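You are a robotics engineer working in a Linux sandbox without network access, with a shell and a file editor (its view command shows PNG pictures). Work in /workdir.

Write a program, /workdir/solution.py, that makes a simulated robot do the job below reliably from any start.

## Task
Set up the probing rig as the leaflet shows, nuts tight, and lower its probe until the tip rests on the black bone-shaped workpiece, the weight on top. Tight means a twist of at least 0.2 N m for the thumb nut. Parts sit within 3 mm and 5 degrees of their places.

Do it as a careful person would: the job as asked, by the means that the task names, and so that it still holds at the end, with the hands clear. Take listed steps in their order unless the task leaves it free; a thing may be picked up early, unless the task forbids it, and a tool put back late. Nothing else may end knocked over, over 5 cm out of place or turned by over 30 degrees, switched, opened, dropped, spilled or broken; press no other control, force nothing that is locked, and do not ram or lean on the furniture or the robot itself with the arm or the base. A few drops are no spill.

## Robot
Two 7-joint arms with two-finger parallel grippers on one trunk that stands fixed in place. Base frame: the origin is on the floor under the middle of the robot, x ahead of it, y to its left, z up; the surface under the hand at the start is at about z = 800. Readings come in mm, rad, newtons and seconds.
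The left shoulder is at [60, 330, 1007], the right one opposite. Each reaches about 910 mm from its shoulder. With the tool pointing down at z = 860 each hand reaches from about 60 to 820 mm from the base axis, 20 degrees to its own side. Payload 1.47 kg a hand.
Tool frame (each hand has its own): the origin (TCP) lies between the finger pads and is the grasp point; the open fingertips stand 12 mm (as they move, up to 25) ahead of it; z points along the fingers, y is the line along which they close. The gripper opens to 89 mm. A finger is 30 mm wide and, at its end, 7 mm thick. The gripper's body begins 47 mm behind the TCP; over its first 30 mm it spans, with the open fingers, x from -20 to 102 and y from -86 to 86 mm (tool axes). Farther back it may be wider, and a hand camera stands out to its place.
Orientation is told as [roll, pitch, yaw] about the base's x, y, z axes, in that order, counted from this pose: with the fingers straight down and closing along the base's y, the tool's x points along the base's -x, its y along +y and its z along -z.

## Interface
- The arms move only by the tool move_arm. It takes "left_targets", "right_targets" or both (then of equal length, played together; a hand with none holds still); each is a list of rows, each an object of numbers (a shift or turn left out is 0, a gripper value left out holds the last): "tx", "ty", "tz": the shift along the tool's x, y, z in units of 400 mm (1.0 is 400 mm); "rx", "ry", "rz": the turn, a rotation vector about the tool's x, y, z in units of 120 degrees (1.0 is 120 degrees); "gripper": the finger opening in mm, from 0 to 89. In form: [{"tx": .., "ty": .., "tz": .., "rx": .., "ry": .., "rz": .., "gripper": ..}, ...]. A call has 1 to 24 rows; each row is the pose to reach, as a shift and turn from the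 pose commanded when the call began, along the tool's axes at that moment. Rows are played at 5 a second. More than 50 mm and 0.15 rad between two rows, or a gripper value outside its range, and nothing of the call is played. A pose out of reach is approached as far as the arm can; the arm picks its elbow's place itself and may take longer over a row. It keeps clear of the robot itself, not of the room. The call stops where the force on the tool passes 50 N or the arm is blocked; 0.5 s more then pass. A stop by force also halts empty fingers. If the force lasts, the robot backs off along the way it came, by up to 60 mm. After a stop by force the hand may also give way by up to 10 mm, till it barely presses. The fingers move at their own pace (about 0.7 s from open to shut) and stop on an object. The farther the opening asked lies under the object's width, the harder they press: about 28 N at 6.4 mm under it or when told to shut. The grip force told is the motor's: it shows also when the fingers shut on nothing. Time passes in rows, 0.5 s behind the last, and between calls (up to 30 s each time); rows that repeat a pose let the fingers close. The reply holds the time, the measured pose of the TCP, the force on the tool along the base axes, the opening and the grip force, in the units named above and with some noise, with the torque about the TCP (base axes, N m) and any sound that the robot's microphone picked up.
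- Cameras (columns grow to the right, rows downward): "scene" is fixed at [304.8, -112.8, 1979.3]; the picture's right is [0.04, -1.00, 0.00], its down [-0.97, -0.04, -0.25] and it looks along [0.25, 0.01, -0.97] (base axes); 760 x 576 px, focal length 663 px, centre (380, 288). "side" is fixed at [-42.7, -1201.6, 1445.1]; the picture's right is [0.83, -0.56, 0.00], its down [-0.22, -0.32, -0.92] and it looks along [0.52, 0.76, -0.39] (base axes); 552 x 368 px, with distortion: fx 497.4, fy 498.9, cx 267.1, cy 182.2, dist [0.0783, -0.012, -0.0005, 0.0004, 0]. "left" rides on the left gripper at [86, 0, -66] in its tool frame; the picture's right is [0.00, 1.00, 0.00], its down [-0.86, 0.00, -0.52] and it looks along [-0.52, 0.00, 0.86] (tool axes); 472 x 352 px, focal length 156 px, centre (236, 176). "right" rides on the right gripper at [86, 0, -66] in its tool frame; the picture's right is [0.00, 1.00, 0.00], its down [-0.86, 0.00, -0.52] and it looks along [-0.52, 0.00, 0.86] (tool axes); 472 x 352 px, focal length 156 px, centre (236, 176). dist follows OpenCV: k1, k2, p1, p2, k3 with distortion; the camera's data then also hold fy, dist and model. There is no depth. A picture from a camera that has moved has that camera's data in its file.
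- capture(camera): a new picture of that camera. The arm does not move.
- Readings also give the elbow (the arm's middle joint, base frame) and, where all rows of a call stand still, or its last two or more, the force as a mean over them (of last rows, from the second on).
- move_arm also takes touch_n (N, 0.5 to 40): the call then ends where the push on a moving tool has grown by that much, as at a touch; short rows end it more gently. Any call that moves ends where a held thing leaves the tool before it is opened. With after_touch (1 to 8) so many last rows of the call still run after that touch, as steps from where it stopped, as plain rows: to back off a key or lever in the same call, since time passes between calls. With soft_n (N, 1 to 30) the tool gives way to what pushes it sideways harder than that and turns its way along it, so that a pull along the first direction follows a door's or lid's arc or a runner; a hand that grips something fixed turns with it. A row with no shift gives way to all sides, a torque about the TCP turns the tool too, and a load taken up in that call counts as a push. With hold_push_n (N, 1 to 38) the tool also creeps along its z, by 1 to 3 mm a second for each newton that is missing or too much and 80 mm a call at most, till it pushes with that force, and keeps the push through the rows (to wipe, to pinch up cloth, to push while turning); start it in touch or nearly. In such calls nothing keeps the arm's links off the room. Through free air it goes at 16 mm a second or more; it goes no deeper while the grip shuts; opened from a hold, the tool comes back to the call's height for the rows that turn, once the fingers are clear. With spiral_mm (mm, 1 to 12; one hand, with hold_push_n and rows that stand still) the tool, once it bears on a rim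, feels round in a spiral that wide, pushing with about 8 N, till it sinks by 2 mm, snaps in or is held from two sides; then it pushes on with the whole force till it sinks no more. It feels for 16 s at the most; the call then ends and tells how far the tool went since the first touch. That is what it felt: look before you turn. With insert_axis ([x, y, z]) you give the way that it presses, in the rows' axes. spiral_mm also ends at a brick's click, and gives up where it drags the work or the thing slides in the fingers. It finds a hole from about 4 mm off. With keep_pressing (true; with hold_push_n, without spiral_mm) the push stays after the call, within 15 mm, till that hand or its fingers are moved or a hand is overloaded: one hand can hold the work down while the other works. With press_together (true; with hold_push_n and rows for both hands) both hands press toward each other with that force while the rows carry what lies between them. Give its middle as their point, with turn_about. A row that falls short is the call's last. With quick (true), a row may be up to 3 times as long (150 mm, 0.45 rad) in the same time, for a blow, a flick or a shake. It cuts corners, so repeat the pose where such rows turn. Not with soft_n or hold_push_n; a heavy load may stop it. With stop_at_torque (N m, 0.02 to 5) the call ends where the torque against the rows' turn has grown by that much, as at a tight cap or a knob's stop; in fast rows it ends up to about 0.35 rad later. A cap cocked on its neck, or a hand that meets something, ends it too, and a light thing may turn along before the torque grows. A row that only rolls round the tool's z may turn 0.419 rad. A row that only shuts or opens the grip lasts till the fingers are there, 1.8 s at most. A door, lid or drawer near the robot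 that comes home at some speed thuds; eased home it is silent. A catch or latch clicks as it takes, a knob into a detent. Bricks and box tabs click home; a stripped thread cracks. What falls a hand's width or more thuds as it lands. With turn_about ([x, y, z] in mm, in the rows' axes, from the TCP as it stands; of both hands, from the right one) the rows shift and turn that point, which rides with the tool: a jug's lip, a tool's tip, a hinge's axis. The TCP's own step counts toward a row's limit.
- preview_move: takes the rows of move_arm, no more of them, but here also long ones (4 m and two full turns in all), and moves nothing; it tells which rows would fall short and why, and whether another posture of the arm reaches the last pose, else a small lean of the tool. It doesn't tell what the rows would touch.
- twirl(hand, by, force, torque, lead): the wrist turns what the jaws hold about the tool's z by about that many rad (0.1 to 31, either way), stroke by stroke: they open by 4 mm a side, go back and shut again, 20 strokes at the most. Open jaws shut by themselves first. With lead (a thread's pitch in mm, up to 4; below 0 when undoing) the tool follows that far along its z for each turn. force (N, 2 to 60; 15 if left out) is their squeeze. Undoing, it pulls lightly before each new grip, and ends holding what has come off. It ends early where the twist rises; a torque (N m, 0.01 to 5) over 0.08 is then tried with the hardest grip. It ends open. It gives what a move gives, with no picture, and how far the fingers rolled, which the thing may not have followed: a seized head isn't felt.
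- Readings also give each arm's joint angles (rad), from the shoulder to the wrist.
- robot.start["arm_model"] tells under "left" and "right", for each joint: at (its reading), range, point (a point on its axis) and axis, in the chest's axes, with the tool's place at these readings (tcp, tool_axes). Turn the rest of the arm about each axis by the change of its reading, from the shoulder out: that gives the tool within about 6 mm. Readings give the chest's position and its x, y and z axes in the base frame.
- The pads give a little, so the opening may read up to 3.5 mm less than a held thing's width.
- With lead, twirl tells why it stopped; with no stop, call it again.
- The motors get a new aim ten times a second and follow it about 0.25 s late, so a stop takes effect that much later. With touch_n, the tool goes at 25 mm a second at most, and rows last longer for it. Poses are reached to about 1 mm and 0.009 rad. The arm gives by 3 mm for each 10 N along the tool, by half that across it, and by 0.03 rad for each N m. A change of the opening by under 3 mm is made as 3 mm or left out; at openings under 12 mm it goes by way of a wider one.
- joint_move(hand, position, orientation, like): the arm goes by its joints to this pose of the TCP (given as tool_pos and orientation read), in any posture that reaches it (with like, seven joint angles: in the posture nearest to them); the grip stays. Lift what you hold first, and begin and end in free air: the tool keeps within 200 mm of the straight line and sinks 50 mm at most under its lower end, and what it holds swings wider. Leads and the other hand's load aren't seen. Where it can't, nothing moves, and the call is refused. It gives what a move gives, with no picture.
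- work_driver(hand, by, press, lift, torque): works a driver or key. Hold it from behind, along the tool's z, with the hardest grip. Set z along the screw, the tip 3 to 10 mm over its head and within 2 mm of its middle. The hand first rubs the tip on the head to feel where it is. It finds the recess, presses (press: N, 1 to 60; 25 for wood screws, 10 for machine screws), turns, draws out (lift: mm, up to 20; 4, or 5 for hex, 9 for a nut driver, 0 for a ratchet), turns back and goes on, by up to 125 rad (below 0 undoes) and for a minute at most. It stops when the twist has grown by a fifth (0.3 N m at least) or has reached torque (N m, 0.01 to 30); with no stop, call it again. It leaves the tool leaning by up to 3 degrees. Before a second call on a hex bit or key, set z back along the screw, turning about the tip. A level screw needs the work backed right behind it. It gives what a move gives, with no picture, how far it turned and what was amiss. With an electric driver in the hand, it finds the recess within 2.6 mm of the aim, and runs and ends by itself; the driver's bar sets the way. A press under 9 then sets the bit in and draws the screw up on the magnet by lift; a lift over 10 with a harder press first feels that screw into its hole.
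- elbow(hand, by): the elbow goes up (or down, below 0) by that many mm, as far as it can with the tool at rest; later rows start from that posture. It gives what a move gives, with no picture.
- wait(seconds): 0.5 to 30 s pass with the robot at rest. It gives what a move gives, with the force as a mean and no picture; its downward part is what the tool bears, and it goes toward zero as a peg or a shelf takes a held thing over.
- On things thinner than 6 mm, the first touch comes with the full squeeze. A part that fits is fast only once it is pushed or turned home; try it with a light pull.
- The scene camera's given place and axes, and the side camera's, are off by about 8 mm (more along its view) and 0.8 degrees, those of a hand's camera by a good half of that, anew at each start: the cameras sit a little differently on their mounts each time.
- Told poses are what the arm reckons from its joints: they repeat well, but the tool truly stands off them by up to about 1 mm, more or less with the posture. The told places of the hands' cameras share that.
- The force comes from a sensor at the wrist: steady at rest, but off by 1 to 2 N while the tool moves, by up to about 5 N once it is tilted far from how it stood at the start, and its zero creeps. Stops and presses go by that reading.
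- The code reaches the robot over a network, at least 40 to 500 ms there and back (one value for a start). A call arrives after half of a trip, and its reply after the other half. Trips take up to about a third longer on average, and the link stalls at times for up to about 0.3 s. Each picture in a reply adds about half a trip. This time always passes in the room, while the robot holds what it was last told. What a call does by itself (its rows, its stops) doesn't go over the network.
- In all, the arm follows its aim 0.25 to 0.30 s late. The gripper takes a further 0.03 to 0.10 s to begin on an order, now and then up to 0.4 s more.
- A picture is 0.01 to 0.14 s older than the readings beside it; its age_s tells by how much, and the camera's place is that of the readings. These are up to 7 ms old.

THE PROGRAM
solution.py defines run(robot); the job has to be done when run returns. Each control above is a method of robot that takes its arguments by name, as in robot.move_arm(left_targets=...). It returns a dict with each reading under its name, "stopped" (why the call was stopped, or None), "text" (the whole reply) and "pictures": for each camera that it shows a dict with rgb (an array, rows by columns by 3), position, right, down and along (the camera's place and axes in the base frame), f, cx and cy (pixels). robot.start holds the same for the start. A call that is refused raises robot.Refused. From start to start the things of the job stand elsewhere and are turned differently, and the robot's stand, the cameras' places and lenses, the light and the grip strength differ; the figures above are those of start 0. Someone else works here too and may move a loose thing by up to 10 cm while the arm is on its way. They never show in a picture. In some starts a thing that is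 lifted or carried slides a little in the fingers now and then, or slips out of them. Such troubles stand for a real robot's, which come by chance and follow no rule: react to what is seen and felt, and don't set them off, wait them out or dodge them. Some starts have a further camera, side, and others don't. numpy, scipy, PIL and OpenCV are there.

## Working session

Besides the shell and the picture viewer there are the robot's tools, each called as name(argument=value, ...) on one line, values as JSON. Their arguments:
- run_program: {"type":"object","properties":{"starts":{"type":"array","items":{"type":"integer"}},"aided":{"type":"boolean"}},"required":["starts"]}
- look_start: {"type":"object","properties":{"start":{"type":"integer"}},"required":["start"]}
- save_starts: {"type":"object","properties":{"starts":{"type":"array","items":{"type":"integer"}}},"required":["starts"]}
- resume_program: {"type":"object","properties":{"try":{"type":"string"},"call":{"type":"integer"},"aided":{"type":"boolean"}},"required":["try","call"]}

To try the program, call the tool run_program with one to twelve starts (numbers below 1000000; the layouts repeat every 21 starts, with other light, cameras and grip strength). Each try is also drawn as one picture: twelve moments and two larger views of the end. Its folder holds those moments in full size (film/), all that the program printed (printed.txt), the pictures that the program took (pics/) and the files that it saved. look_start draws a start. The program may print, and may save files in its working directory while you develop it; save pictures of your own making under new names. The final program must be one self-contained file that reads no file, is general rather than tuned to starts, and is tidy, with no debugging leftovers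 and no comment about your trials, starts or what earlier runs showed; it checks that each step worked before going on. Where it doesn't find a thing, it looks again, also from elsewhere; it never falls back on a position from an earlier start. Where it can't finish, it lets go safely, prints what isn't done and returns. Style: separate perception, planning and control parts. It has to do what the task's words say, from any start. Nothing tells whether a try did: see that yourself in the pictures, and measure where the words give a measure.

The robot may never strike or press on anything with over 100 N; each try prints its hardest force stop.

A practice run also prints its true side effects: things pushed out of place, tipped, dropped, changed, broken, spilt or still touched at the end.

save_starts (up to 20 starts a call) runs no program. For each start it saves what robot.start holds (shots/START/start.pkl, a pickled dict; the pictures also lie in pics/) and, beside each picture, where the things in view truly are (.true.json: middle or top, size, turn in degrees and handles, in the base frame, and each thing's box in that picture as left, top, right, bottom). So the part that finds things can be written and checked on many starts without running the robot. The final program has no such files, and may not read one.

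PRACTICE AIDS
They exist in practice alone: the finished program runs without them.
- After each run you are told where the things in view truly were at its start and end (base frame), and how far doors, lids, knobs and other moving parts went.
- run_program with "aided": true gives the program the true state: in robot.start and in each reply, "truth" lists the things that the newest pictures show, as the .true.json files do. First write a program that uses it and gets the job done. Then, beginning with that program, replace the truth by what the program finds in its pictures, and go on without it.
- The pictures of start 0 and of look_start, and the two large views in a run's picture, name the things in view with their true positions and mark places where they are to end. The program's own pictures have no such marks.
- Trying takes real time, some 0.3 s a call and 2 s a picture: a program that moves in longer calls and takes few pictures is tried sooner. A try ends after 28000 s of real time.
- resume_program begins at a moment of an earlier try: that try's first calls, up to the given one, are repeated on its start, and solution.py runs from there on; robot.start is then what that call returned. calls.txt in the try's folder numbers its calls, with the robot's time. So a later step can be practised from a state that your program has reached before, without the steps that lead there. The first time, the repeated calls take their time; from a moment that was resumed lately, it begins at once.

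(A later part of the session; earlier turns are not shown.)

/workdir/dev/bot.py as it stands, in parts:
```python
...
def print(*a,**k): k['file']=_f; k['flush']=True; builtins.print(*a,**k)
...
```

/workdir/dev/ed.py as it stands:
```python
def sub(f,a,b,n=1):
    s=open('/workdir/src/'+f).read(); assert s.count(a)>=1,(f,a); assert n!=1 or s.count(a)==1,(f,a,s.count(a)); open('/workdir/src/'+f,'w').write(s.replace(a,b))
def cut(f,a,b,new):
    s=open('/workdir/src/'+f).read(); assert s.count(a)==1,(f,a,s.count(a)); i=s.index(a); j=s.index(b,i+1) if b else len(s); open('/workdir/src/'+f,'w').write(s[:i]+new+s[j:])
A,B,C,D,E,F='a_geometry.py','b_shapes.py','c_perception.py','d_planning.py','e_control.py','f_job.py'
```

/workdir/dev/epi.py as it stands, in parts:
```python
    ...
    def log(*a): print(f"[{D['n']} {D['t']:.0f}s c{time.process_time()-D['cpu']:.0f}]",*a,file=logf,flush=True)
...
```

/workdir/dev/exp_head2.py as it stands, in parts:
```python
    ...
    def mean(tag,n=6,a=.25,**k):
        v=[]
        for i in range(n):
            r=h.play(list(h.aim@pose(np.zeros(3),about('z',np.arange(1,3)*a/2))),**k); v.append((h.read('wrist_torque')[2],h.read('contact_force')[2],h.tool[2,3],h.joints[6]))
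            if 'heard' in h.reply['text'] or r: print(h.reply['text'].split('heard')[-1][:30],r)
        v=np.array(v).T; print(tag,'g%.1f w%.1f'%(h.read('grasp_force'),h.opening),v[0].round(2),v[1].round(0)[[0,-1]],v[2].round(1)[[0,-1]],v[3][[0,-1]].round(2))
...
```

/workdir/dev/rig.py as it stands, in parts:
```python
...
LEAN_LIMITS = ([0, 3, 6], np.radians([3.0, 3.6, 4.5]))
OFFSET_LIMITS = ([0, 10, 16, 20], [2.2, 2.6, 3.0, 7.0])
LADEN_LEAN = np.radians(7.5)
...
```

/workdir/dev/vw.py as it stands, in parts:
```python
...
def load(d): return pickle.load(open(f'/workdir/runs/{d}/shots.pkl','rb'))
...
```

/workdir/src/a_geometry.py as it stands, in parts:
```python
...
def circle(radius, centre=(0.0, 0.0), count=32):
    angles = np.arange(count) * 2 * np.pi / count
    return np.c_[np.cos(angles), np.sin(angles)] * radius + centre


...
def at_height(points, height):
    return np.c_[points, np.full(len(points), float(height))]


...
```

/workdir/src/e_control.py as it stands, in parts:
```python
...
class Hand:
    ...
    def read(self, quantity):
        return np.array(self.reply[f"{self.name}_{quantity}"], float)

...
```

```bash
cd /workdir/dev; cat > w5.py <<'X'
from dv import *
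R=pickle.load(open('wrows.pkl','rb'))
g=lambda k:np.array([r[k] for r in R])
tw,ew,tilt,eb,ebr,tbr=g('tw'),g('ew'),g('tilt')*100,g('eb'),g('ebr'),g('tbr'); th=tilt/np.maximum(np.linalg.norm(tilt,axis=1,keepdims=True),0.8)
F=dict(ew=ew,tilt=tilt,th=th,eb=eb,ebr=ebr,tbr=tbr)
print('raw',(ew-tw).std(0),(ew-tw).mean(0))
for names in (['ew'],['tilt'],['ew','tilt'],['tilt','th'],['tilt','th','ebr'],['tilt','th','tbr'],['ew','tilt','th'],['ew','th','ebr','eb'],['ew','tilt','th','ebr','eb']):
    A=np.stack([F[n].ravel() for n in names],1); x=np.linalg.lstsq(A,tw.ravel(),rcond=None)[0]; p=(A@x).reshape(-1,2)
    dn=np.linalg.norm(p,axis=1)-np.linalg.norm(tw,axis=1)
    print(names,x.round(2),'sd',(p-tw).std().round(2),'norm err',dn.mean().round(2),dn.std().round(2),dn.min().round(2))
import re
for var in (0,1):
    v=[]
    for r in R:
        L=open(glob.glob(f"/workdir/runs/036_start{r['run']}/log.txt")[0]).read().split('\n')
        last=[l for l in L if 'NOTE var' in l and int(l[1:].split()[0])<r['n']]
        if last and int(last[-1].split()[-1])==var: v.append((np.linalg.norm(r['tw']),np.linalg.norm(r['ew']),np.linalg.norm(r['tilt'])*57.3))
    v=np.array(v); print(var,len(v),v.mean(0),np.median(v,0),(v[:,1]<2.0).mean())
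X
python3 w5.py; cat ../src/e_control.py
```

```text
raw [0.58 0.6 ] [-0.1   0.15]
['ew'] [0.98] sd 0.6 norm err -0.14 0.62 -1.45
['tilt'] [0.95] sd 0.73 norm err -0.29 0.75 -1.67
['ew', 'tilt'] [0.79 0.19] sd 0.59 norm err -0.15 0.61 -1.47
['tilt', 'th'] [0.66 0.99] sd 0.66 norm err -0.1 0.61 -1.44
['tilt', 'th', 'ebr'] [0.66 1.   0.53] sd 0.63 norm err -0.09 0.56 -1.2
['tilt', 'th', 'tbr'] [0.67 0.98 0.5 ] sd 0.61 norm err -0.09 0.57 -1.22
['ew', 'tilt', 'th'] [0.67 0.15 0.53] sd 0.57 norm err -0.08 0.57 -1.35
['ew', 'th', 'ebr', 'eb'] [ 0.8   0.59 -0.06  0.16] sd 0.57 norm err -0.07 0.58 -1.27
['ew', 'tilt', 'th', 'ebr', 'eb'] [0.59 0.22 0.57 0.03 0.18] sd 0.56 norm err -0.08 0.56 -1.4
0 32 [2.53 2.52 1.37] [2.52 2.42 1.32] 0.21875
1 33 [2.9  2.64 1.53] [2.51 2.53 1.37] 0.30303030303030304
# ======================================================================================================================
# Control
# ======================================================================================================================

ROLL_RANGE, NUT_OPENING = 2.6, 38.0
SIDEWAYS_GIVE = 0.15


class Hand:
    """One arm with its gripper and camera; `load` is the part that it holds, told in the tool's frame."""

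    def __init__(self, robot, name):
        self.robot, self.name, self.reply = robot, name, robot.start
        self.arm = Arm(robot.start, name)
        self.aim = self.tool
        self.mount = inverse(self.tool) @ told_camera(robot.start["pictures"][name])
        self.seat = np.eye(4)
        self.load, self.load_width = None, 0.0

    def read(self, quantity):
        return np.array(self.reply[f"{self.name}_{quantity}"], float)

    @property
    def tool(self):
        return pose(self.read("tool_pos"), rotation_from_reading(self.read("orientation")))

    @property
    def joints(self):
        return self.read("joint angles")

    @property
    def rolled(self):
        """How far the wrist has turned the tool about its z from the middle of its range."""
        return self.arm.roll_sense * self.joints[6]

    @property
    def opening(self):
        return float(self.read("width"))

    @property
    def load_skin(self):
        return self.load.skin[::3] if self.load else ()

    def height_over(self, frame):
        return self.tool[2, 3] - frame[2, 3]

    def call(self, control, aim, **arguments):
        """Makes a call, keeping track of the commanded pose and the load; tells why the call stopped early, if it did."""
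        self.reply = getattr(self.robot, control)(**arguments)
        stopped = self.reply["stopped"]
        distance, angle = gap(aim, self.tool)
        self.aim = self.tool if stopped or distance > 2.5 or angle > 0.025 else aim
        if self.load and (self.opening < self.load_width - 5.0 or "left the tool" in str(stopped)):
            load, self.load = self.load, None
            self.wait(1.5)
            if self.opening > 3.0:
                self.load, self.load_width = load, self.opening
            raise Setback(f"the {load.shape.name} slipped", apply(self.tool, load.centre))
        return stopped

    def play(self, poses, opening=None, **options):
        rows = []
        for step in inverse(self.aim) @ np.array(poses):
            values = np.r_[step[:3, 3] / 400.0, turn_vector(step[:3, :3]) / np.radians(120.0)]
            rows.append(dict(zip(("tx", "ty", "tz", "rx", "ry", "rz"), values.tolist())))
            if opening is not None:
                rows[-1]["gripper"] = float(np.clip(opening, 0.0, 89.0))
        return self.call("move_arm", poses[-1], **{f"{self.name}_targets": rows}, **options)

    def wait(self, seconds=0.5):
        self.call("wait", self.aim, seconds=seconds)

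    def grip(self, opening):
        self.play([self.aim] * 2, opening)

    def line(self, target, step=25.0, **options):
        """Moves straight to a pose, in rows of about `step` mm."""
        distance, angle = gap(self.aim, target)
        count = int(np.clip(np.ceil(max(distance / step, angle / 0.1)), 1, 24))
        return self.play(between(self.aim, target, np.arange(1, count + 1) / count), **options)

    def feel(self, target, force=4.0, step=2.0):
        """Moves straight to a pose until something resists; tells whether something did."""
        legs = int(gap(self.aim, target)[0] // (24 * step)) + 1
        return any(self.line(leg, step, touch_n=force) for leg in between(self.aim, target, np.arange(1, legs + 1) / legs))

    def glide(self, target, force=8.0):
        """Moves straight to a pose through what should be free air."""
        if self.feel(target, force, 5.0):
            raise Setback("the hand met something on its way")

    def roll(self, angle, shift=np.zeros(3), step=0.3, **options):
        """Turns about the tool's own axis, with a small shift on the way."""
        count = int(max(abs(angle) / step, np.linalg.norm(shift) / 2.0)) + 1
        shares = np.arange(1, count + 1) / count
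        return self.play(shifted(self.aim @ pose(np.zeros(3), about("z", shares * angle)), np.outer(shares, shift)), **options)

    def swing(self, joints, tool=None):
        """Goes by the joints to a posture, in legs so short that the arm seeks no way of its own."""
        tool = self.arm.forward(joints[None])[0][0] if tool is None else tool
        change = np.abs(joints - self.joints).max()
        if change < 2.0 and self.arm.bulge(self.joints, joints) < 70.0:
            try:
                if self.call("joint_move", tool, hand=self.name, position=tool[:3, 3].tolist(),
                             orientation=reading_from_rotation(tool[:3, :3]).tolist(), like=joints.tolist()):
                    raise Setback("the arm was stopped on its way", self.tool[:3, 3])
                return
            except self.robot.Refused:
                if change < 0.4:
                    raise
        self.swing((self.joints + joints) / 2)
        if np.abs(joints - self.joints).max() > 0.9 * change:
            raise Setback("the arm did not take the posture that it was to")
        self.swing(joints, tool)

    def try_travel(self, terrain, tool, joints):
        """Goes through free air to a pose in the given posture; tells whether there was a way."""
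        for roundabout in (False, True):
            route = plan_route(self.arm, terrain, self.joints, joints, self.opening, self.load_skin, roundabout)
            with contextlib.suppress(self.robot.Refused):
                for posture in route or ():
                    self.swing(posture, tool if posture is joints else None)
                return route is not None
        return False

    def travel(self, terrain, tool, joints):
        if not self.try_travel(terrain, tool, joints):
            raise Setback("there is no clear way for the arm")

    def hover(self, terrain, stance, height):
        """Travels to a place at least so far over a stance."""
        perch = plan_perch(self.arm, terrain, stance.tool, stance.joints, height, self.opening, self.load_skin)
        if perch is None:
            raise Setback("there is no room for the hand over the place")
        self.travel(terrain, *perch)

    def rise(self, terrain, height=0.0):
        """Goes up by at least `height` and until the arm is free to travel, straight for as long as it can."""
        start = self.aim
        perch = plan_perch(self.arm, terrain, start, self.joints, height, self.opening, self.load_skin)
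        wanting = 12.0 - travel_room(terrain, start, self.opening, self.load_skin)
        end = perch[0] if perch else raised(start, np.clip(wanting, height, 160.0))
        ladder = raised(start, np.linspace(0.0, end[2, 3] - start[2, 3], 9))
        reached = np.sum(np.cumprod(np.isfinite(self.arm.solve(ladder[1:], self.joints)[1])))
        for target in (ladder[reached], end):
            if gap(self.aim, target)[0] > 3.0:
                self.glide(target, 12.0)

    def park(self, terrain):
        if gap(self.tool, self.arm.rest)[0] > 20.0:
            self.travel(terrain, self.arm.rest, self.arm.solve(self.arm.rest[None])[0][0])

    def look(self):
        self.wait()
        picture = self.robot.capture(camera=self.name)["pictures"][self.name]
        return View(picture, self.tool @ self.mount, self.seat, self.tool, self.opening)

    def look_from(self, terrain, target, vantages):
        """Views of a point from each (turn from straight ahead, distance, lean) that the arm can get to."""
        views = []
        for turned, distance, lean in vantages:
            facing = np.arctan2(*(target - self.arm.shoulder)[1::-1]) + turned
            vantage = plan_view(self.arm, terrain, target, facing, distance, lean, self.opening, self.load_skin)
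            if vantage is not None and self.try_travel(terrain, *vantage):
                views.append(self.look())
        return views

    def lift_to_clear(self, tool, top):
        """How far over this pose the tool has to be for the fingers to pass over the height `top`."""
        return max(0.0, top + 6.0 - apply(tool, hand_skin(round(self.opening))[0])[:, 2].min())

    def take(self, load, width):
        """Shuts the fingers on a part that is this wide between them; tells whether they hold it."""
        self.grip(0.0)
        if width - 5.0 < self.opening < width + 3.0:
            self.load, self.load_width = load, self.opening
        return self.load is not None

    def loosen(self):
        """Opens fingers that are shut on anything but a load."""
        if not self.load and (self.read("grasp_force") > 4.0 or self.opening < 3.0):
            self.grip(self.opening + 2.5 + RELEASE_GAP)

    def let_go(self, room=RELEASE_GAP):
        """Opens the fingers and takes them up past the part that they held."""
        top = apply(self.tool, self.load.skin)[:, 2].max()
        self.load = None
        self.grip(self.opening + 2.5 + room)
        self.glide(raised(self.aim, self.lift_to_clear(self.tool, top)))

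    def set_down(self):
        """Lowers the load onto whatever is under it, and lets it go."""
        lowest = apply(self.tool, self.load.skin)[:, 2].min()
        self.feel(raised(self.aim, min(-3.0, TABLE_LEVEL - lowest - 10.0)), 2.5, 1.5)
        self.let_go()

    def slide_home(self, target, stroke):
        """Lowers the load until it bottoms, feeling round for the opening where it lands on a rim."""
        for _ in range(3):
            self.feel(raised(self.aim, target[2, 3] - 3.5 - self.aim[2, 3]))
            before = self.height_over(target)
            if before < 2.5:
                return
            self.play([self.aim] * 2, hold_push_n=10.0, spiral_mm=4.0, insert_axis=(target[:3, :3].T @ -UP).tolist())
            self.line(raised(self.aim, 4.0))
            self.aim = self.tool
            self.feel(raised(self.aim, -6.0))
            if before - self.height_over(target) < 1.5:
                break
        if self.height_over(target) > min(stroke - 3.0, 10.0):
            raise Setback(f"the {self.load.shape.name} did not go home")

    def dab(self, target, stroke):
        """Lowers the load towards a pose; tells whether it went into its opening, and lifts it off the rim if not."""
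        self.feel(raised(target, stroke + 4.0))
        if self.feel(raised(target, min(stroke - 6.0, 12.0)), 3.0) and self.height_over(target) > stroke - 10.0:
            self.line(raised(self.aim, 4.0))
            return False
        return True

    def dab_home(self, targets, stroke):
        """Lowers the load gently until it bottoms, at the first of the targets where it finds its opening."""
        target = next((target for target in targets if self.dab(target, stroke)), None)
        if target is None:
            raise Setback(f"the {self.load.shape.name} did not find its opening")
        for force in (1.5, 3.0, 5.0):
            if self.height_over(target) > 2.5:
                self.feel(raised(target, -9.0), force, 0.9)
        if self.height_over(target) > 12.5:
            raise Setback(f"the {self.load.shape.name} did not go home")

    def stir(self, correction):
        """Moves the part between the fingers by `correction` and leads it round that place in a shrinking spiral.

        This works the foot of the rod that the part sits on to the middle of the rod's guide."""
        opening = self.opening
        self.grip(0.0)
        middle = raised(correction @ self.aim, 0.4)
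        self.line(middle, 2.0)
        spiral = at_height(np.tile(circle(1.0, count=12), (4, 1)) * np.linspace(4.2, 0.0, 48)[:, None], 0.0)
        for turns in np.split(spiral, 2):
            self.play(shifted(middle, turns))
        self.grip(opening)

    def true_up(self, lift, correction):
        """Lifts the part between the fingers a little, moves it by `correction` and sets it down again."""
        opening, start = self.opening, self.aim
        self.grip(0.0)
        self.feel(raised(start, lift), 8.0)
        self.line(raised(correction @ start, lift), 2.0)
        self.feel(raised(self.aim, -lift - 4.0), 1.0, 0.8)
        self.grip(self.opening + 4.0)
        self.grip(opening)

    def nudge(self, tool, shift):
        """Presses the shut fingertips on what they should meet at a pose, and draws it along as far as it comes easily.

        Tells whether they met anything."""
        if not self.feel(raised(tool, -9.0), 3.0, 1.5):
            return False
        self.line(raised(self.aim, -2.5))
        if self.feel(shifted(self.aim, shift), 10.0, 3.0):
            self.line(shifted(self.aim, -2.0 * unit(shift)))
        return True

    def drag(self, pull):
        """Pulls something heavy along the table, as far as it comes without force, and eases off again."""
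        start, way, length = self.tool[:3, 3], unit(pull), np.linalg.norm(pull)
        for _ in range(int(length / 6.0) + 6):
            left = length - (self.tool[:3, 3] - start) @ way
            if left < 1.5 or abs(self.read("contact_force") @ way) > 40.0:
                break
            self.line(shifted(self.aim, min(left, 6.0) * way), 2.0)
        self.line(shifted(self.aim, -22.0 * way), 6.0)
        self.aim = self.tool

    def screw(self, angle):
        """Turns a gripped nut along its thread; tells whether it came to a stop."""
        return self.roll(angle, -angle / (2 * np.pi) * THREAD_PITCH * UP, stop_at_torque=0.12)

    def run_down(self, seat, thread):
        """Turns the nut between the open fingers down to its seat, stroke by stroke; `seat` is the tool's place there."""
        sink = ROLL_RANGE / np.pi * THREAD_PITCH
        for _ in range(int(thread / sink) + 3):
            self.roll(-ROLL_RANGE - self.rolled, seat + sink * UP - self.aim[:3, 3], 0.38)
            self.grip(0.0)
            if abs(self.opening - 2 * NUT.radius) > 5.0:
                raise Setback("the fingers did not close on the nut")
            stopped = self.screw(2 * ROLL_RANGE)
            self.grip(NUT_OPENING)
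            if stopped:
                return

    def wring(self, top):
        """Presses the shut fingertips on a nut's top and turns, which gives more twist than their grip on its rim does.

        `top` is the tool's place when they touch the seated nut. Gives the twist that the nut bore."""
        self.roll(-self.rolled, step=0.38)
        self.glide(pose(top + 10.0 * UP, self.aim[:3, :3]))
        self.wait()
        idle_force, idle_torque = self.read("contact_force"), self.read("wrist_torque")
        self.feel(raised(self.aim, -17.0))
        if not -5.0 < self.tool[2, 3] - top[2] < 3.0:
            raise Setback("the nut is not on its seat")
        self.play([self.aim] * 10, hold_push_n=38.0)
        twist = 0.0
        for _ in range(5):
            pushed = (self.read("contact_force") - idle_force) * [1.0, 1.0, 0.0]
            self.roll(0.12, SIDEWAYS_GIVE * pushed, 0.07, hold_push_n=38.0)
            twist = max(twist, (idle_torque - self.read("wrist_torque")) @ self.tool[:3, 2])
        for _ in range(5):
            if self.tool[2, 3] < top[2] + 8.0:
                self.line(raised(self.aim, 15.0), 5.0)
        return twist
```

```bash
cd /workdir; cp -r src src_old_8; PYTHONPATH=dev python3 - <<'X'
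from ed import *
sub(E,'''        spiral = at_height(np.tile(circle(1.0, count=12), (4, 1)) * np.linspace(4.2, 0.0, 48)[:, None], 0.0)
        for turns in np.split(spiral, 2):
''','''        radii = np.interp(np.arange(96), [0, 12, 84, 95], [4.2, 3.2, 0.9, 0.0])
        spiral = at_height(np.tile(circle(1.0, count=12), (8, 1)) * radii[:, None], 0.0)
        for turns in np.split(spiral, 4):
''')
sub(F,"OFFSET_LIMITS = ([0, 10, 16, 20], [2.2, 2.6, 3.0, 7.0])","OFFSET_LIMITS = ([0, 9, 16, 22, 26], [1.9, 2.0, 2.4, 3.0, 7.0])")
X
cat src/a_geometry.py src/d_planning.py
```

```text
"""Sets up the probing rig as its leaflet shows.

The file has five parts: geometry, the shapes of things, perception, planning and control, followed by the job
itself. Lengths are in mm, angles in rad, and poses are 4 x 4 matrices in the robot's base frame.
"""

import contextlib
import copy
import functools
import itertools
import warnings
from dataclasses import dataclass

import cv2
import numpy as np
from scipy.optimize import least_squares
from scipy.spatial.transform import Rotation


class Setback(Exception):
    """Something did not work out; the job looks again, at `spot` if one is given, and makes a new try."""

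    def __init__(self, reason, spot=None):
        super().__init__(reason)
        self.spot = spot


# ======================================================================================================================
# Geometry
# ======================================================================================================================

UP = np.array([0.0, 0.0, 1.0])
FINGERS_DOWN = np.diag([-1.0, 1.0, -1.0])


def turn(vector):
    """Rotation matrices for one or many rotation vectors."""
    vector = np.asarray(vector, float)
    return Rotation.from_rotvec(vector.reshape(-1, 3)).as_matrix().reshape(vector.shape[:-1] + (3, 3))


def turn_vector(rotation):
    return Rotation.from_matrix(rotation).as_rotvec()


def about(axis, angle):
    return turn(np.multiply.outer(angle, np.eye(3)["xyz".index(axis)]))


def pose(position=(0.0, 0.0, 0.0), rotation=np.eye(3)):
    position = np.asarray(position, float)
    result = np.zeros(np.broadcast_shapes(position.shape[:-1], rotation.shape[:-2]) + (4, 4))
    result[..., :3, :3], result[..., :3, 3], result[..., 3, 3] = rotation, position, 1.0
    return result


def inverse(frame):
    back = np.swapaxes(frame[..., :3, :3], -1, -2)
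    return pose(-np.einsum("...ij,...j->...i", back, frame[..., :3, 3]), back)


def apply(frame, points):
    """Carries a point, or rows of points, out of one or many frames."""
    points = np.asarray(points, float)
    if points.ndim == 1:
        return frame[..., :3, :3] @ points + frame[..., :3, 3]
    return points @ np.swapaxes(frame[..., :3, :3], -1, -2) + frame[..., None, :3, 3]


def shifted(frame, shift):
    return pose(frame[..., :3, 3] + shift, frame[..., :3, :3])


def raised(frame, height):
    return shifted(frame, np.multiply.outer(height, UP))


def twisted(frame, twist, pivot):
    """The frame after a shift (twist[:3]) and a turn (twist[3:]) about the pivot."""
    spin = turn(twist[..., 3:])
    position = np.einsum("...ij,...j->...i", spin, frame[..., :3, 3] - pivot) + pivot + twist[..., :3]
    return pose(position, spin @ frame[..., :3, :3])


def between(start, end, fraction):
    spin = turn(np.multiply.outer(fraction, turn_vector(end[:3, :3] @ start[:3, :3].T)))
    return pose(start[:3, 3] + np.multiply.outer(fraction, end[:3, 3] - start[:3, 3]), spin @ start[:3, :3])


def gap(first, second):
    """Distance and angle between two poses."""
    return (np.linalg.norm(first[:3, 3] - second[:3, 3]),
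            np.linalg.norm(turn_vector(first[:3, :3] @ second[:3, :3].T)))


def apart(first, second):
    """Distance between points as seen from above."""
    return np.linalg.norm((first - second)[..., :2], axis=-1)


def unit(vector):
    return vector / (np.linalg.norm(vector, axis=-1, keepdims=True) + 1e-9)


def tilt(frame):
    return np.arccos(np.clip(frame[..., 2, 2], -1.0, 1.0))


def heading(frame):
    return np.arctan2(frame[..., 1, 0], frame[..., 0, 0])


def swing(source, target):
    """The smallest rotation that takes one unit vector onto another."""
    axis = np.cross(source, target)
    angle = np.arctan2(np.linalg.norm(axis, axis=-1), np.sum(source * target, -1))
    return turn(unit(axis + [1e-7, 0.0, 0.0]) * angle[..., None])


def aligned(frame, direction, pivot=(0.0, 0.0, 0.0)):
    """The frame turned about one of its own points until its z has the given direction."""
    rotation = swing(frame[:3, 2], direction) @ frame[:3, :3]
    return pose(apply(frame, pivot) - rotation @ pivot, rotation)


def tool_rotation(facing, lean=0.0):
    """Fingers down with the camera towards `facing`; a positive lean points them that way and raises the camera."""
    return about("z", facing) @ about("y", -np.asarray(lean)) @ np.diag([1.0, -1.0, -1.0])


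def rotation_from_axes(axes):
    return Rotation.from_matrix(np.transpose(axes)).as_matrix()


def rotation_from_reading(angles):
    return Rotation.from_euler("xyz", angles).as_matrix() @ FINGERS_DOWN


def reading_from_rotation(rotation):
    with warnings.catch_warnings():
        warnings.simplefilter("ignore")
        return Rotation.from_matrix(rotation @ FINGERS_DOWN).as_euler("xyz")


def lattice(*axes):
    return np.stack(np.meshgrid(*axes, indexing="ij"), -1).reshape(-1, len(axes))


def spaced(low, high, step):
    return np.linspace(low, high, int(np.ceil((high - low) / step - 1e-6)) + 1)


def circle(radius, centre=(0.0, 0.0), count=32):
    angles = np.arange(count) * 2 * np.pi / count
    return np.c_[np.cos(angles), np.sin(angles)] * radius + centre


def rectangle(x_low, x_high, y_low, y_high):
    return np.array([[x_low, y_low], [x_high, y_low], [x_high, y_high], [x_low, y_high]], float)


def at_height(points, height):
    return np.c_[points, np.full(len(points), float(height))]


def prism(outline, low, high):
    return np.vstack([at_height(outline, low), at_height(outline, high)])


def walk(loop, step, least=8):
    """Evenly spaced points on a closed polygon, with their directions and their spacing."""
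    closed = np.vstack([loop, loop[:1]])
    along = np.r_[0.0, np.cumsum(np.linalg.norm(np.diff(closed, axis=0), axis=1))]
    count = max(least, int(round(along[-1] / step)))

    def point(distance):
        return np.stack([np.interp(distance % along[-1], along, closed[:, k]) for k in range(2)], -1)

    stations = (np.arange(count) + 0.5) * along[-1] / count
    return point(stations), unit(point(stations + 1.5) - point(stations - 1.5)), along[-1] / count


def blend_outline(strokes, fillet, grow=0.0):
    """Outline of round-ended strokes (start, end, radius) with filleted inner corners, counter-clockwise."""
    scale, half = 5.0, 100.0
    canvas = np.zeros((int(2 * half * scale),) * 2, np.uint8)
    grid = lattice(*[np.arange(len(canvas)) / scale - half] * 2)[:, ::-1]
    for start, end, radius in strokes:
        start, span = np.array(start, float), np.subtract(end, start)
        along = np.clip((grid - start) @ span / max(span @ span, 1e-9), 0.0, 1.0)
        inside = np.linalg.norm(grid - start - along[:, None] * span, axis=1) <= radius + fillet
        canvas |= inside.reshape(canvas.shape)
    depth = cv2.distanceTransform(canvas, cv2.DIST_L2, cv2.DIST_MASK_PRECISE) / scale
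    loops, _ = cv2.findContours(np.uint8(depth > fillet - grow), cv2.RETR_EXTERNAL, cv2.CHAIN_APPROX_NONE)
    return loops[0][::-4, 0] / scale - half


# ======================================================================================================================
# Planning
# ======================================================================================================================

# A price, then the room beside and under the fingers, then the room beside and under the rest of the hand.
CLEARANCES = ((3.0, 1.5, 1.2, 6.0, 4.0), (1.0, 3.0, 1.2, 9.0, 7.0), (0.4, 4.5, 1.2, 13.5, 11.0), (0.2, 6.0, 1.2, 19.5, 16.0),
              (0.0, 6.0, 3.0, 19.5, 16.0))
PICK_GAP, RELEASE_GAP, SWAYING_GAP, TIPPING_GAP = 12.0, 9.0, 36.0, 58.0
RESTING_PLACE = np.array([300.0, 480.0, 1080.0])
NEAREST_REACH, EASY_REACH, SCREWING_REACH, FARTHEST_REACH = 300.0, 660.0, 688.0, 900.0
LONGEST_DRAG, WIDE_OPEN = 46.0, 88.0

# A price for a part that has, within some distance of it, something of more than some height.
CRAMPS = ((2.0, 7.5, 4.0), (1.5, 15.0, 4.0), (0.7, 22.5, 4.0), (0.7, 30.0, 12.0), (1.0, 45.0, 45.0), (0.5, 75.0, 45.0),
          (0.5, 120.0, 60.0))

# Small turns about the tool's x and y, with a price, by which the hand may stand askew where nothing better is in reach.
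SQUARE = [(0.0, 0.0, 0.0)]
PICK_SKEWS = SQUARE + [(side * angle, 0.0, 0.7 + 8.0 * angle) for side in (-1, 1) for angle in (0.05, 0.1, 0.2, 0.4, 0.6)]
NUT_SKEWS = SQUARE + [(*(angle * way), 90.0 * angle) for angle in (0.025, 0.05) for way in circle(1.0, count=8)]


class Arm:
    """The kinematics of one arm, worked out for many postures at once."""

    def __init__(self, start, hand):
        model = start["arm_model"][hand]
        chest = pose(start["chest position"], rotation_from_axes(start["chest axes"]))
        self.zero = np.array(model["at"])
        self.low, self.high = np.transpose(model["range"]) + [[0.06], [-0.06]]
        self.low[3] = 0.55
        self.points, self.axes = apply(chest, model["point"]), unit(np.array(model["axis"]) @ chest[:3, :3].T)
        self.tool = chest @ pose(model["tcp"], rotation_from_axes(model["tool_axes"]))
        self.shoulder = self.points[0]
        self.roll_sense = np.sign(self.axes[6] @ self.tool[:3, 2])
        self.rest = pose(RESTING_PLACE * [1.0, np.sign(self.shoulder[1]), 1.0], tool_rotation(0.0))
        self.pillars = np.array([self.shoulder, chest[:3, 3], self.shoulder, self.rest[:3, 3]])
        self.pillars[2:, 1] *= -1.0
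        self.crosses = np.cross(np.eye(3), self.axes[:, None])

    def forward(self, joints):
        """The tool's poses, and a point on each joint's axis with that axis."""
        change = (joints - self.zero)[..., None, None]
        spins = np.eye(3) + np.sin(change) * self.crosses + (1 - np.cos(change)) * (self.crosses @ self.crosses)
        rotation, shift, points, axes = np.tile(np.eye(3), (len(joints), 1, 1)), 0.0, [], []
        for k in range(7):
            points.append(rotation @ self.points[k] + shift)
            axes.append(rotation @ self.axes[k])
            rotation = rotation @ spins[:, k]
            shift = points[k] - rotation @ self.points[k]
        return pose(shift, rotation) @ self.tool, np.stack(points, 1), np.stack(axes, 1)

    def solve(self, tools, near=None):
        """Postures for the tool poses, and how awkward each is (infinite where there is none)."""
        joints = self._guess(tools) if near is None else np.tile(near, (len(tools), 1)) if near.ndim == 1 else near
        steps = 24 if near is None else 12
        for step in range(steps + 1):
            reached, points, axes = self.forward(joints)
            error = np.c_[(tools[:, :3, 3] - reached[:, :3, 3]) / 300,
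                          np.cross(reached[:, :3, :3], tools[:, :3, :3], axis=1).sum(2) / 2]
            if step == steps:
                break
            effect = np.concatenate([np.cross(axes, reached[:, None, :3, 3] - points) / 300, axes], 2)
            effect[:, 2] *= 0.5
            pull = -joints * [0, 0, 1.0, 0, 0.05, 0, 0] * (near is None and step < steps - 8)
            wanted = error - np.einsum("nji,nj->ni", effect, pull)
            damping = np.eye(6) * (2e-4 + 0.02 * np.sum(error ** 2, 1))[:, None, None]
            change = pull + (effect @ np.linalg.solve(np.swapaxes(effect, 1, 2) @ effect + damping, wanted[..., None]))[..., 0]
            change[:, 2] *= 0.5
            joints = joints + change * np.minimum(1.0, 0.5 / (np.abs(change).max(1, keepdims=True) + 1e-9))
            if near is None:
                joints[:, 6] = (joints[:, 6] + np.pi) % (2 * np.pi) - np.pi
            joints[:, :6] = np.clip(joints[:, :6], self.low[:6], self.high[:6])
        size = np.abs(joints)
        awkward = (5.0 * np.maximum(1.05 - joints[:, 3], 0.0) + 5.0 * np.maximum(joints[:, 3] - 2.75, 0.0)
                   + 0.12 * size[:, 6] + 3.0 * np.maximum(size[:, 6] - 2.5, 0.0) + 0.5 * size[:, 2]
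                   + 0.4 * size[:, 4] * np.exp(-joints[:, 5] ** 2) + 3.0 * np.maximum(size[:, 4] - 2.2, 0.0))
        parallel = np.sum(reached[:, :3, :3] * tools[:, :3, :3], (1, 2)) > 2.9
        exact = parallel & (np.linalg.norm(error, axis=1) < 3e-3) & (size[:, 6] < self.high[6])
        return joints, np.where(exact & self._clear_of_robot(points), awkward, np.inf)

    def _clear_of_robot(self, points):
        """Whether forearm and wrist keep away from the arm's foot, the trunk, and the other arm's foot and hand."""
        spine = np.stack([points[:, 3], (points[:, 3] + points[:, 5]) / 2, points[:, 5], points[:, 6]], 1)
        room = apart(spine[:, :, None], self.pillars) - [170.0, 150.0, 220.0, 220.0]
        room[..., 0] += np.maximum(spine[..., 2] - self.shoulder[2] - 60.0, 0.0) * 2.0
        return room.min((1, 2)) > 0.0

    def _guess(self, tools):
        outward = tools[:, :3, 3] - 200.0 * tools[:, :3, 2] - self.shoulder
        joints = np.tile([0.0, 0.2, 0.0, 1.8, 0.0, 1.0, 0.0], (len(tools), 1))
        joints[:, 0] = np.sign(self.axes[0, 2]) * np.arctan2(outward[:, 1], outward[:, 0])
        reached = self.forward(joints)[0]
        rest = np.swapaxes(swing(reached[:, :3, 2], tools[:, :3, 2]) @ reached[:, :3, :3], 1, 2) @ tools[:, :3, :3]
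        joints[:, 6] = self.roll_sense * heading(rest)
        return joints

    def bulge(self, start, end):
        """How far the tool strays from the straight line when the joints go straight from one posture to another."""
        path = self.forward(np.linspace(start, end, 9))[0][:, :3, 3]
        strays = path - np.linspace(path[0], path[-1], 9)
        return max(np.linalg.norm(strays, axis=1).max(), 3.0 * (path[[0, -1], 2].min() - path[:, 2].min()))

    def forearm(self, joints):
        """Points under the wrist and the forearm."""
        points = self.forward(joints)[1]
        spine = points[:, 5:6] + np.array([0.0, 0.15, 0.3, 0.5])[:, None] * (points[:, 3:4] - points[:, 5:6])
        rim = np.vstack([at_height(circle(60.0, count=8), -45.0), [[0.0, 0.0, -70.0]]])
        return (spine[:, :, None] + rim).reshape(len(joints), -1, 3)


@functools.cache
def hand_skin(opening):
    """Points on the fingers and on the rest of the hand, in the tool's frame."""
    return np.float32(box_skin(finger_boxes(opening), 6.5)), np.float32(box_skin(housing_boxes(opening), 13.0))


@functools.cache
def hand_corners(width, gap):
    """The outermost corners of fingers that hold something this wide, and of the hand when they are opened from it."""
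    boxes = finger_boxes(width)[::3] + housing_boxes(width + gap)[:6]
    return np.float32(np.vstack([lattice(x, y, z[1:]) for x, y, z in boxes]))


def crowding(terrain, tools, opening):
    """A cost for how near the hand comes to things at each pose; infinite where it would touch."""
    fingers, housing = hand_skin(round(opening))
    cost, left = np.full(len(tools), np.inf), np.arange(len(tools))
    tools = np.float32(tools)
    left = left[terrain.headroom(apply(tools, np.vstack([fingers[::9], housing[::9]])), 1.5) > 0.0]
    fingers, housing = apply(tools[left], fingers), apply(tools[left], housing)
    clear = np.arange(len(left))
    for price, finger_margin, finger_room, housing_margin, housing_room in CLEARANCES:
< truncated lines 331-622 >
...else 12) * np.pi / 6) @ about("y", np.pi / 2)
    if not spots or shape in ((ROUND, WEIGHT) if lying else (PROBE,)):
        return []
    return [Station(shape, frame, arms, terrain, 0.0, gap) for frame in resting_poses(shape, np.array(spots), rotations)]


def plan_transfer(source, goal, rests):
    """The first move on the cheapest way to the goal: straight there, or by way of one or two rests on the table.

    `rests(lying)` gives the stations at which the part can be stood or laid down."""
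    rest_price, dear = 3.0, 14.0
    best = plan_move(source, goal, dear)
    limit = best.cost if best else 3 * dear
    onward = {}
    for lying in (False, True)[:1 + source.grasps.shape.round]:
        if limit < (rest_price + 2.5) * (1 + lying) and not (lying and not onward):
            break
        standing = dict(onward)
        for rest in rests(lying):
            first = plan_move(source, rest, min(dear, limit - rest_price - 1.0))
            if lying and first is None:
                continue
            ways = [(goal, 0.0)] + [(station, cost + rest_price) for station, cost in standing.items()]
            onward[rest] = np.inf
            for station, cost in ways:
                move = plan_move(rest, station, min(dear, onward[rest] - cost, limit - cost - rest_price))
                onward[rest] = move.cost + cost if move else onward[rest]
            if first and first.cost + rest_price + onward[rest] < limit:
                best, limit = first, first.cost + rest_price + onward[rest]
    return best


def ways_out(part, world, arms, snags):
    """Straight shifts that are open to a part, each with a cost for how far it then still is from lying free.

    `snags` are places where it could not be grasped."""
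    terrain, cell, half = world.terrain(part), 4.0, 70
    shifts = lattice(*[np.arange(-half, half + 1) * cell] * 2, [0.0])
    skin = part.skin[np.argsort(part.skin[:, 2])[:int(0.6 * len(part.skin))]]
    skins, centres = np.float32(skin[::len(skin) // 80 + 1] + shifts[:, None]), part.centre + shifts
    overlaps = -terrain.headroom(skins, -3.0).reshape(2 * half + 1, -1)
    brink = ~world.on_table(centres, 50.0 + part.shape.size / 2) & world.on_table(part.centre, 50.0 + part.shape.size / 2)
    shut = (overlaps > max(overlaps[half, half], 0.0) + 1.5) | brink.reshape(overlaps.shape)
    reaches = np.min([apart(centres, arm.shoulder) for arm in arms], 0)
    cramped = np.maximum(np.maximum(reaches - EASY_REACH, NEAREST_REACH - reaches), 0.0) / 30
    for price, margin, height in CRAMPS:
        cramped += price * (terrain.height(skins, margin).max(1) > terrain.height(centres) + height)
    for snag in snags:
        cramped += 1.5 * np.exp(-(apart(centres, snag) / 50.0) ** 2)
    cramped = remaining = np.float32(np.where(shut, 99.0, cramped.reshape(shut.shape)))
    for _ in range(2 * half):
        remaining = np.where(shut, remaining, np.minimum(remaining, cv2.erode(remaining, np.ones((3, 3))) + 0.012 * cell))
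    lengths = np.arange(1, half // 2) * cell
    rays = circle(1.0, count=24)[:, None] * lengths[:, None]
    cells = tuple(np.moveaxis(np.int32(np.rint(rays / cell)) + half, -1, 0))
    costs = np.minimum(cramped, remaining + 0.5)[cells] + 0.003 * lengths
    usable = (np.cumsum(shut[cells], 1) == 0) & (np.arange(len(lengths)) % 3 == 0) & (lengths > 10.0)
    return at_height(rays[usable], 0.0), costs[usable]


def pressing_poses(part, seed, count=2500):
    """Tool poses at which the shut fingertips lie on top of a part, with a price for leaning and being off its middle."""
    random, skin = np.random.default_rng(seed), part.skin
    leans = at_height(random.normal(size=(count, 2)) * random.uniform(0.0, 0.6, (count, 1)), 0.0)
    rotations = turn(leans) @ tool_rotation(random.uniform(0.0, 2 * np.pi, count))
    top = skin[skin[:, 2] > skin[:, 2].max() - 1.0]
    middle = top.mean(0)
    places = middle + (random.choice(top, count) - middle) * random.uniform(0.0, 0.7, (count, 1))
    tools = pose(places + random.normal(size=(count, 3)) * 6.0 - finger_reach(0.0) * rotations[:, :, 2], rotations)
    tips = apply(tools, at_height(lattice(spaced(-15.0, 15.0, 3.0), [-6.0, 0.0, 6.0]), finger_reach(0.0)))
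    rooms = tips[..., 2] - np.minimum(*(Terrain(0.0, pieces).height(tips) for pieces in ([top], part.pieces())))
    bearing = rooms < rooms.min(1, keepdims=True) + 0.7
    off_middle = apart(np.einsum("nk,nkj->nj", bearing, tips) / bearing.sum(1, keepdims=True), middle)
    prices = off_middle / min(part.shape.size, 40.0) + 0.8 * np.linalg.norm(leans, axis=1) + 0.3 / bearing.sum(1)
    return raised(tools, -rooms.min(1)), np.where(rooms.min(1) < 50.0, prices, np.inf)


def dab_targets(tool, load):
    """Tool poses round the likeliest one, from which a held part's foot may find its opening.

    A long part's foot is most likely off because it has swung between the pads, so the tool swings to make up for it."""
    if load.shape is not PROBE:
        return shifted(np.tile(tool, (17, 1, 1)), at_height(np.vstack([[0, 0], circle(1.3, count=6), circle(2.6, count=10)]), 0))
    offsets = np.array([(4.0 * along + 2.0 * (across % 2), 3.3 * across) for along in range(-3, 4) for across in (0, -1, 1)])
    offsets = offsets[np.argsort(np.linalg.norm(offsets / [5.0, 2.0], axis=1))]
    twists = np.outer(offsets[:, 1], np.r_[tool[:3, 1], 0, 0, 0]) + np.outer(offsets[:, 0], np.r_[0, 0, 0, tool[:3, 1]]) / PROBE.anchor[2]
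    return twisted(tool, twists, apply(tool, load.centre))


def righting(shape, leaning, upright, closing):
    """The motion that takes a leaning part upright once pads have squared it along their `closing` direction."""
    head, axis = apply(leaning, shape.anchor), leaning[:3, 2]
    shift = (apply(upright, shape.anchor) - head) * [1.0, 1.0, 0.0]
    shift, axis = (vector - (vector @ closing) * closing for vector in (shift, axis))
    return twisted(np.eye(4), np.r_[shift, turn_vector(swing(unit(axis), UP))], head)


class Planner:
    """Chooses which part to take next, with which arm and how."""

    def __init__(self, world, arms):
        self.world, self.arms, self.shunned, self.snags = world, arms, [], []

    def next_move(self, step):
        """The part to move next for a step, a move for it if it can be grasped, and whether that ends in the step's place."""
        world = self.world
        in_the_way = world.in_the_way(step)
        parts = sorted(world.at_hand(step.shape),
                       key=lambda part: (part not in in_the_way, abs(part.pose[2, 2]) < 0.95, -part.support))
        blockers = [other for other in in_the_way if other.shape is not step.shape]
        if not blockers:
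            for part in parts:
                if not world.lying_over(part) and (way := self._towards(step, part, world.terrain(part))):
                    return part, *way
            blockers = [other for part in parts for other in world.lying_over(part)]
            blockers += [part for part in parts if not part.shape.round and tilt(part.pose) > 0.8]
        stuck = []
        for other in blockers or self._crowding_out(step, parts):
            if move := self.clearing(other):
                return other, move, False
            stuck.append(other)
        return (stuck or parts)[0], None, False

    def nudging(self, part):
        """How to draw a part that cannot be grasped towards more room, with the shut fingertips on top of it.

        Gives the arm's number, its stance at the start, and the shift."""
        terrain, whole = self.world.terrain(part), self.world.terrain()
        self.snags.append(Part(part.shape, part.pose))
        shifts, shift_prices = ways_out(part, self.world, self.arms, [old.centre for old in self.snags if old.shape is part.shape])
        tools, prices = pressing_poses(part, len(self.snags))
        prices += crowding(whole, raised(tools, 4.0), 0.0)
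        free = np.argsort(prices)[:min(np.isfinite(prices).sum(), 900)]
        tools, prices, best, limit = tools[free], prices[free], None, np.inf
        for number, arm in enumerate(self.arms if len(tools) else ()):
            joints, awkward = arm.solve(tools)
            awkward = np.maximum(awkward, arm.solve(raised(tools, 35.0), joints)[1])
            starts = np.where(whole.headroom(arm.forearm(joints), 19.5) > 10.0, prices + 0.3 * awkward, np.inf)
            for price, shift in sorted(zip(shift_prices, shifts), key=lambda pair: pair[0]):
                left = np.argsort(starts)[:min(np.sum(starts + price < limit), 80)]
                if not len(left):
                    break
                path = np.outer(spaced(0.0, 1.0, 12.0 / np.linalg.norm(shift))[1:], shift)
                costs = starts[left] + price + 0.5 * np.max([crowding(terrain, shifted(tools[left], way), 0.0) for way in path], 0)
                if costs.min() < limit:
                    costs += 0.1 * arm.solve(shifted(tools[left], shift + 35.0 * UP), joints[left])[1]
                if costs.min() < limit:
                    limit, k = costs.min(), left[costs.argmin()]
                    best = number, Stance(part.pose, tools[k], joints[k]), shift
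        if best is None:
            raise Setback(f"there is no way to take the {part.shape.name}", part.centre)
        return best

    def cut_short(self, move):
        """The move changed so that the held part goes to a rest on the table, or else back to where it came from."""
        shape = move.source.grasps.shape
        rests = self._rests(Part(shape, move.source.frame), self.world.terrain())
        for lying in (False, True):
            costs = {rest: rest.rate(np.array([move.grasp]))[move.arm, 0] for rest in rests(lying)}
            if costs and np.isfinite(min(costs.values())):
                return Move(move.cost, move.arm, move.grasp, move.source, min(costs, key=costs.get))
        return Move(move.cost, move.arm, move.grasp, move.source, move.source)

    def on_the_spot(self, step):
        """A move that tells how to hold a step's part where it is mounted; a nut has to be held along its axis."""
        gap, skews, off_axis = (RELEASE_GAP, NUT_SKEWS, np.inf) if step.thread else (SWAYING_GAP, SQUARE, 0.0)
        seat = Station(step.shape, self.world.goal(step), self.arms, self.world.terrain(step), 0.0, gap, skews, off_axis,
                       self.shunned)
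        if (move := plan_move(seat, seat)) is None:
            raise Setback(f"there is no way to take the {step.shape.name} in its place")
        return move

    def clearing(self, part):
        """A move that sets a part aside, or None."""
        terrain = self.world.terrain(part)
        rests = self._rests(part, terrain)
        for source, lying in itertools.product(self._sources(part, terrain), (False, True)):
            if moves := [move for rest in rests(lying) if (move := plan_move(source, rest))]:
                return min(moves, key=lambda move: move.cost)
        return None

    def drawing_near(self, allowance):
        """How to drag the base by a stud that is too far off for its nut to be turned, or None.

        Gives the arm's number, its stance with one open finger behind the stud, and the pull."""
        world, terrain = self.world, self.world.terrain()
        ways = [(number, foot, (arm.shoulder - foot) * [1.0, 1.0, 0.0])
                for foot in (world.goal(stud)[:3, 3] for stud in STUDS) for number, arm in enumerate(self.arms)]
        number, foot, way = max((min(pair, key=lambda one: np.linalg.norm(one[2])) for pair in (ways[:2], ways[2:])),
                                key=lambda one: np.linalg.norm(one[2]))
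        excess = np.linalg.norm(way) - SCREWING_REACH
        if excess < 0.0 or allowance < 8.0:
            return None
        turns, sides, skews, heights = lattice(np.arange(-0.75, 0.8, 0.15), [-1.0, 1.0], [0.0, 0.06, 0.12, 0.2],
                                               np.arange(62.0, 104.0, 8.0)).T
        directions = about("z", turns) @ unit(way)
        lengths = np.minimum((excess + 14.0) / np.cos(turns), allowance)
        rotations = (turn(np.cross(directions, UP) * -skews[:, None])
                     @ tool_rotation(np.arctan2(directions[:, 1], directions[:, 0]) + sides * np.pi / 2))
        slack = 7.0 + skews * (STUD_HEIGHT - heights)
        tools = pose(foot + np.outer(heights, UP) + directions * (WIDE_OPEN / 2 - STUD.radius - slack)[:, None], rotations)
        joints, awkward = self.arms[number].solve(tools)
        costs = (crowding(terrain, tools, WIDE_OPEN) + 0.3 * awkward + 3.0 * skews + 0.04 * heights + np.abs(turns)
                 + 0.3 * np.maximum(excess - lengths * np.cos(turns), 0.0))
        costs += self.arms[number].solve(raised(tools, STUD_HEIGHT + 25.0 - heights), joints)[1] * 0.3
        rims = apply(world.base, at_height(walk(BASE_OUTLINE, 5.0)[0], 0.0)) + (directions * lengths[:, None])[:, None]
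        for price, parts in ((0.5, [plate for plate in world.plates() if plate.shape is not BASE]), (0.15, world.loose)):
            beside = Terrain(0.0, [piece for part in parts for piece in part.pieces()])
            costs += price * np.sum(beside.height(rims, 3.0) > 0.0, 1)
        best = np.argmin(costs)
        if not np.isfinite(costs[best]):
            return None
        return number, Stance(world.base, tools[best], joints[best]), directions[best] * (lengths + slack)[best]

    def _crowding_out(self, step, parts):
        """The loose parts without which one of the given parts could be brought to the step's place."""
        world = self.world
        for part, other in itertools.product(parts, world.loose):
            nearness = min(apart(other.centre, point) for point in (part.centre, world.goal(step)[:3, 3]))
            if (other is not part and nearness < part.shape.size + other.shape.size + 90.0
                    and self._towards(step, part, world.terrain(part, other))):
                yield other

    def _towards(self, step, part, terrain):
        goal, rests = self._goal(step, terrain), self._rests(part, terrain)
        for source in self._sources(part, terrain):
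            if move := plan_transfer(source, goal, rests):
                return move, move.target is goal
        return None

    def _sources(self, part, terrain):
        depth = max(0.0, -terrain.headroom(part.skin, 9.0))
        for skews in (SQUARE, PICK_SKEWS):
            yield Station(part.shape, part.pose, self.arms, terrain, depth, PICK_GAP, skews, shunned=self.shunned)

    def _goal(self, step, terrain):
        return Station(step.shape, self.world.goal(step), self.arms, terrain, step.stroke, RELEASE_GAP,
                       off_axis=1.0 * (step.thread > 0.0), shunned=self.shunned)

    def _rests(self, part, terrain):
        spots = functools.cache(lambda: free_spots(self.world.bench, terrain, self.arms, part.centre, part.shape.size))
        return functools.cache(lambda lying: rest_stations(part.shape, spots(), self.arms, terrain, lying))
```

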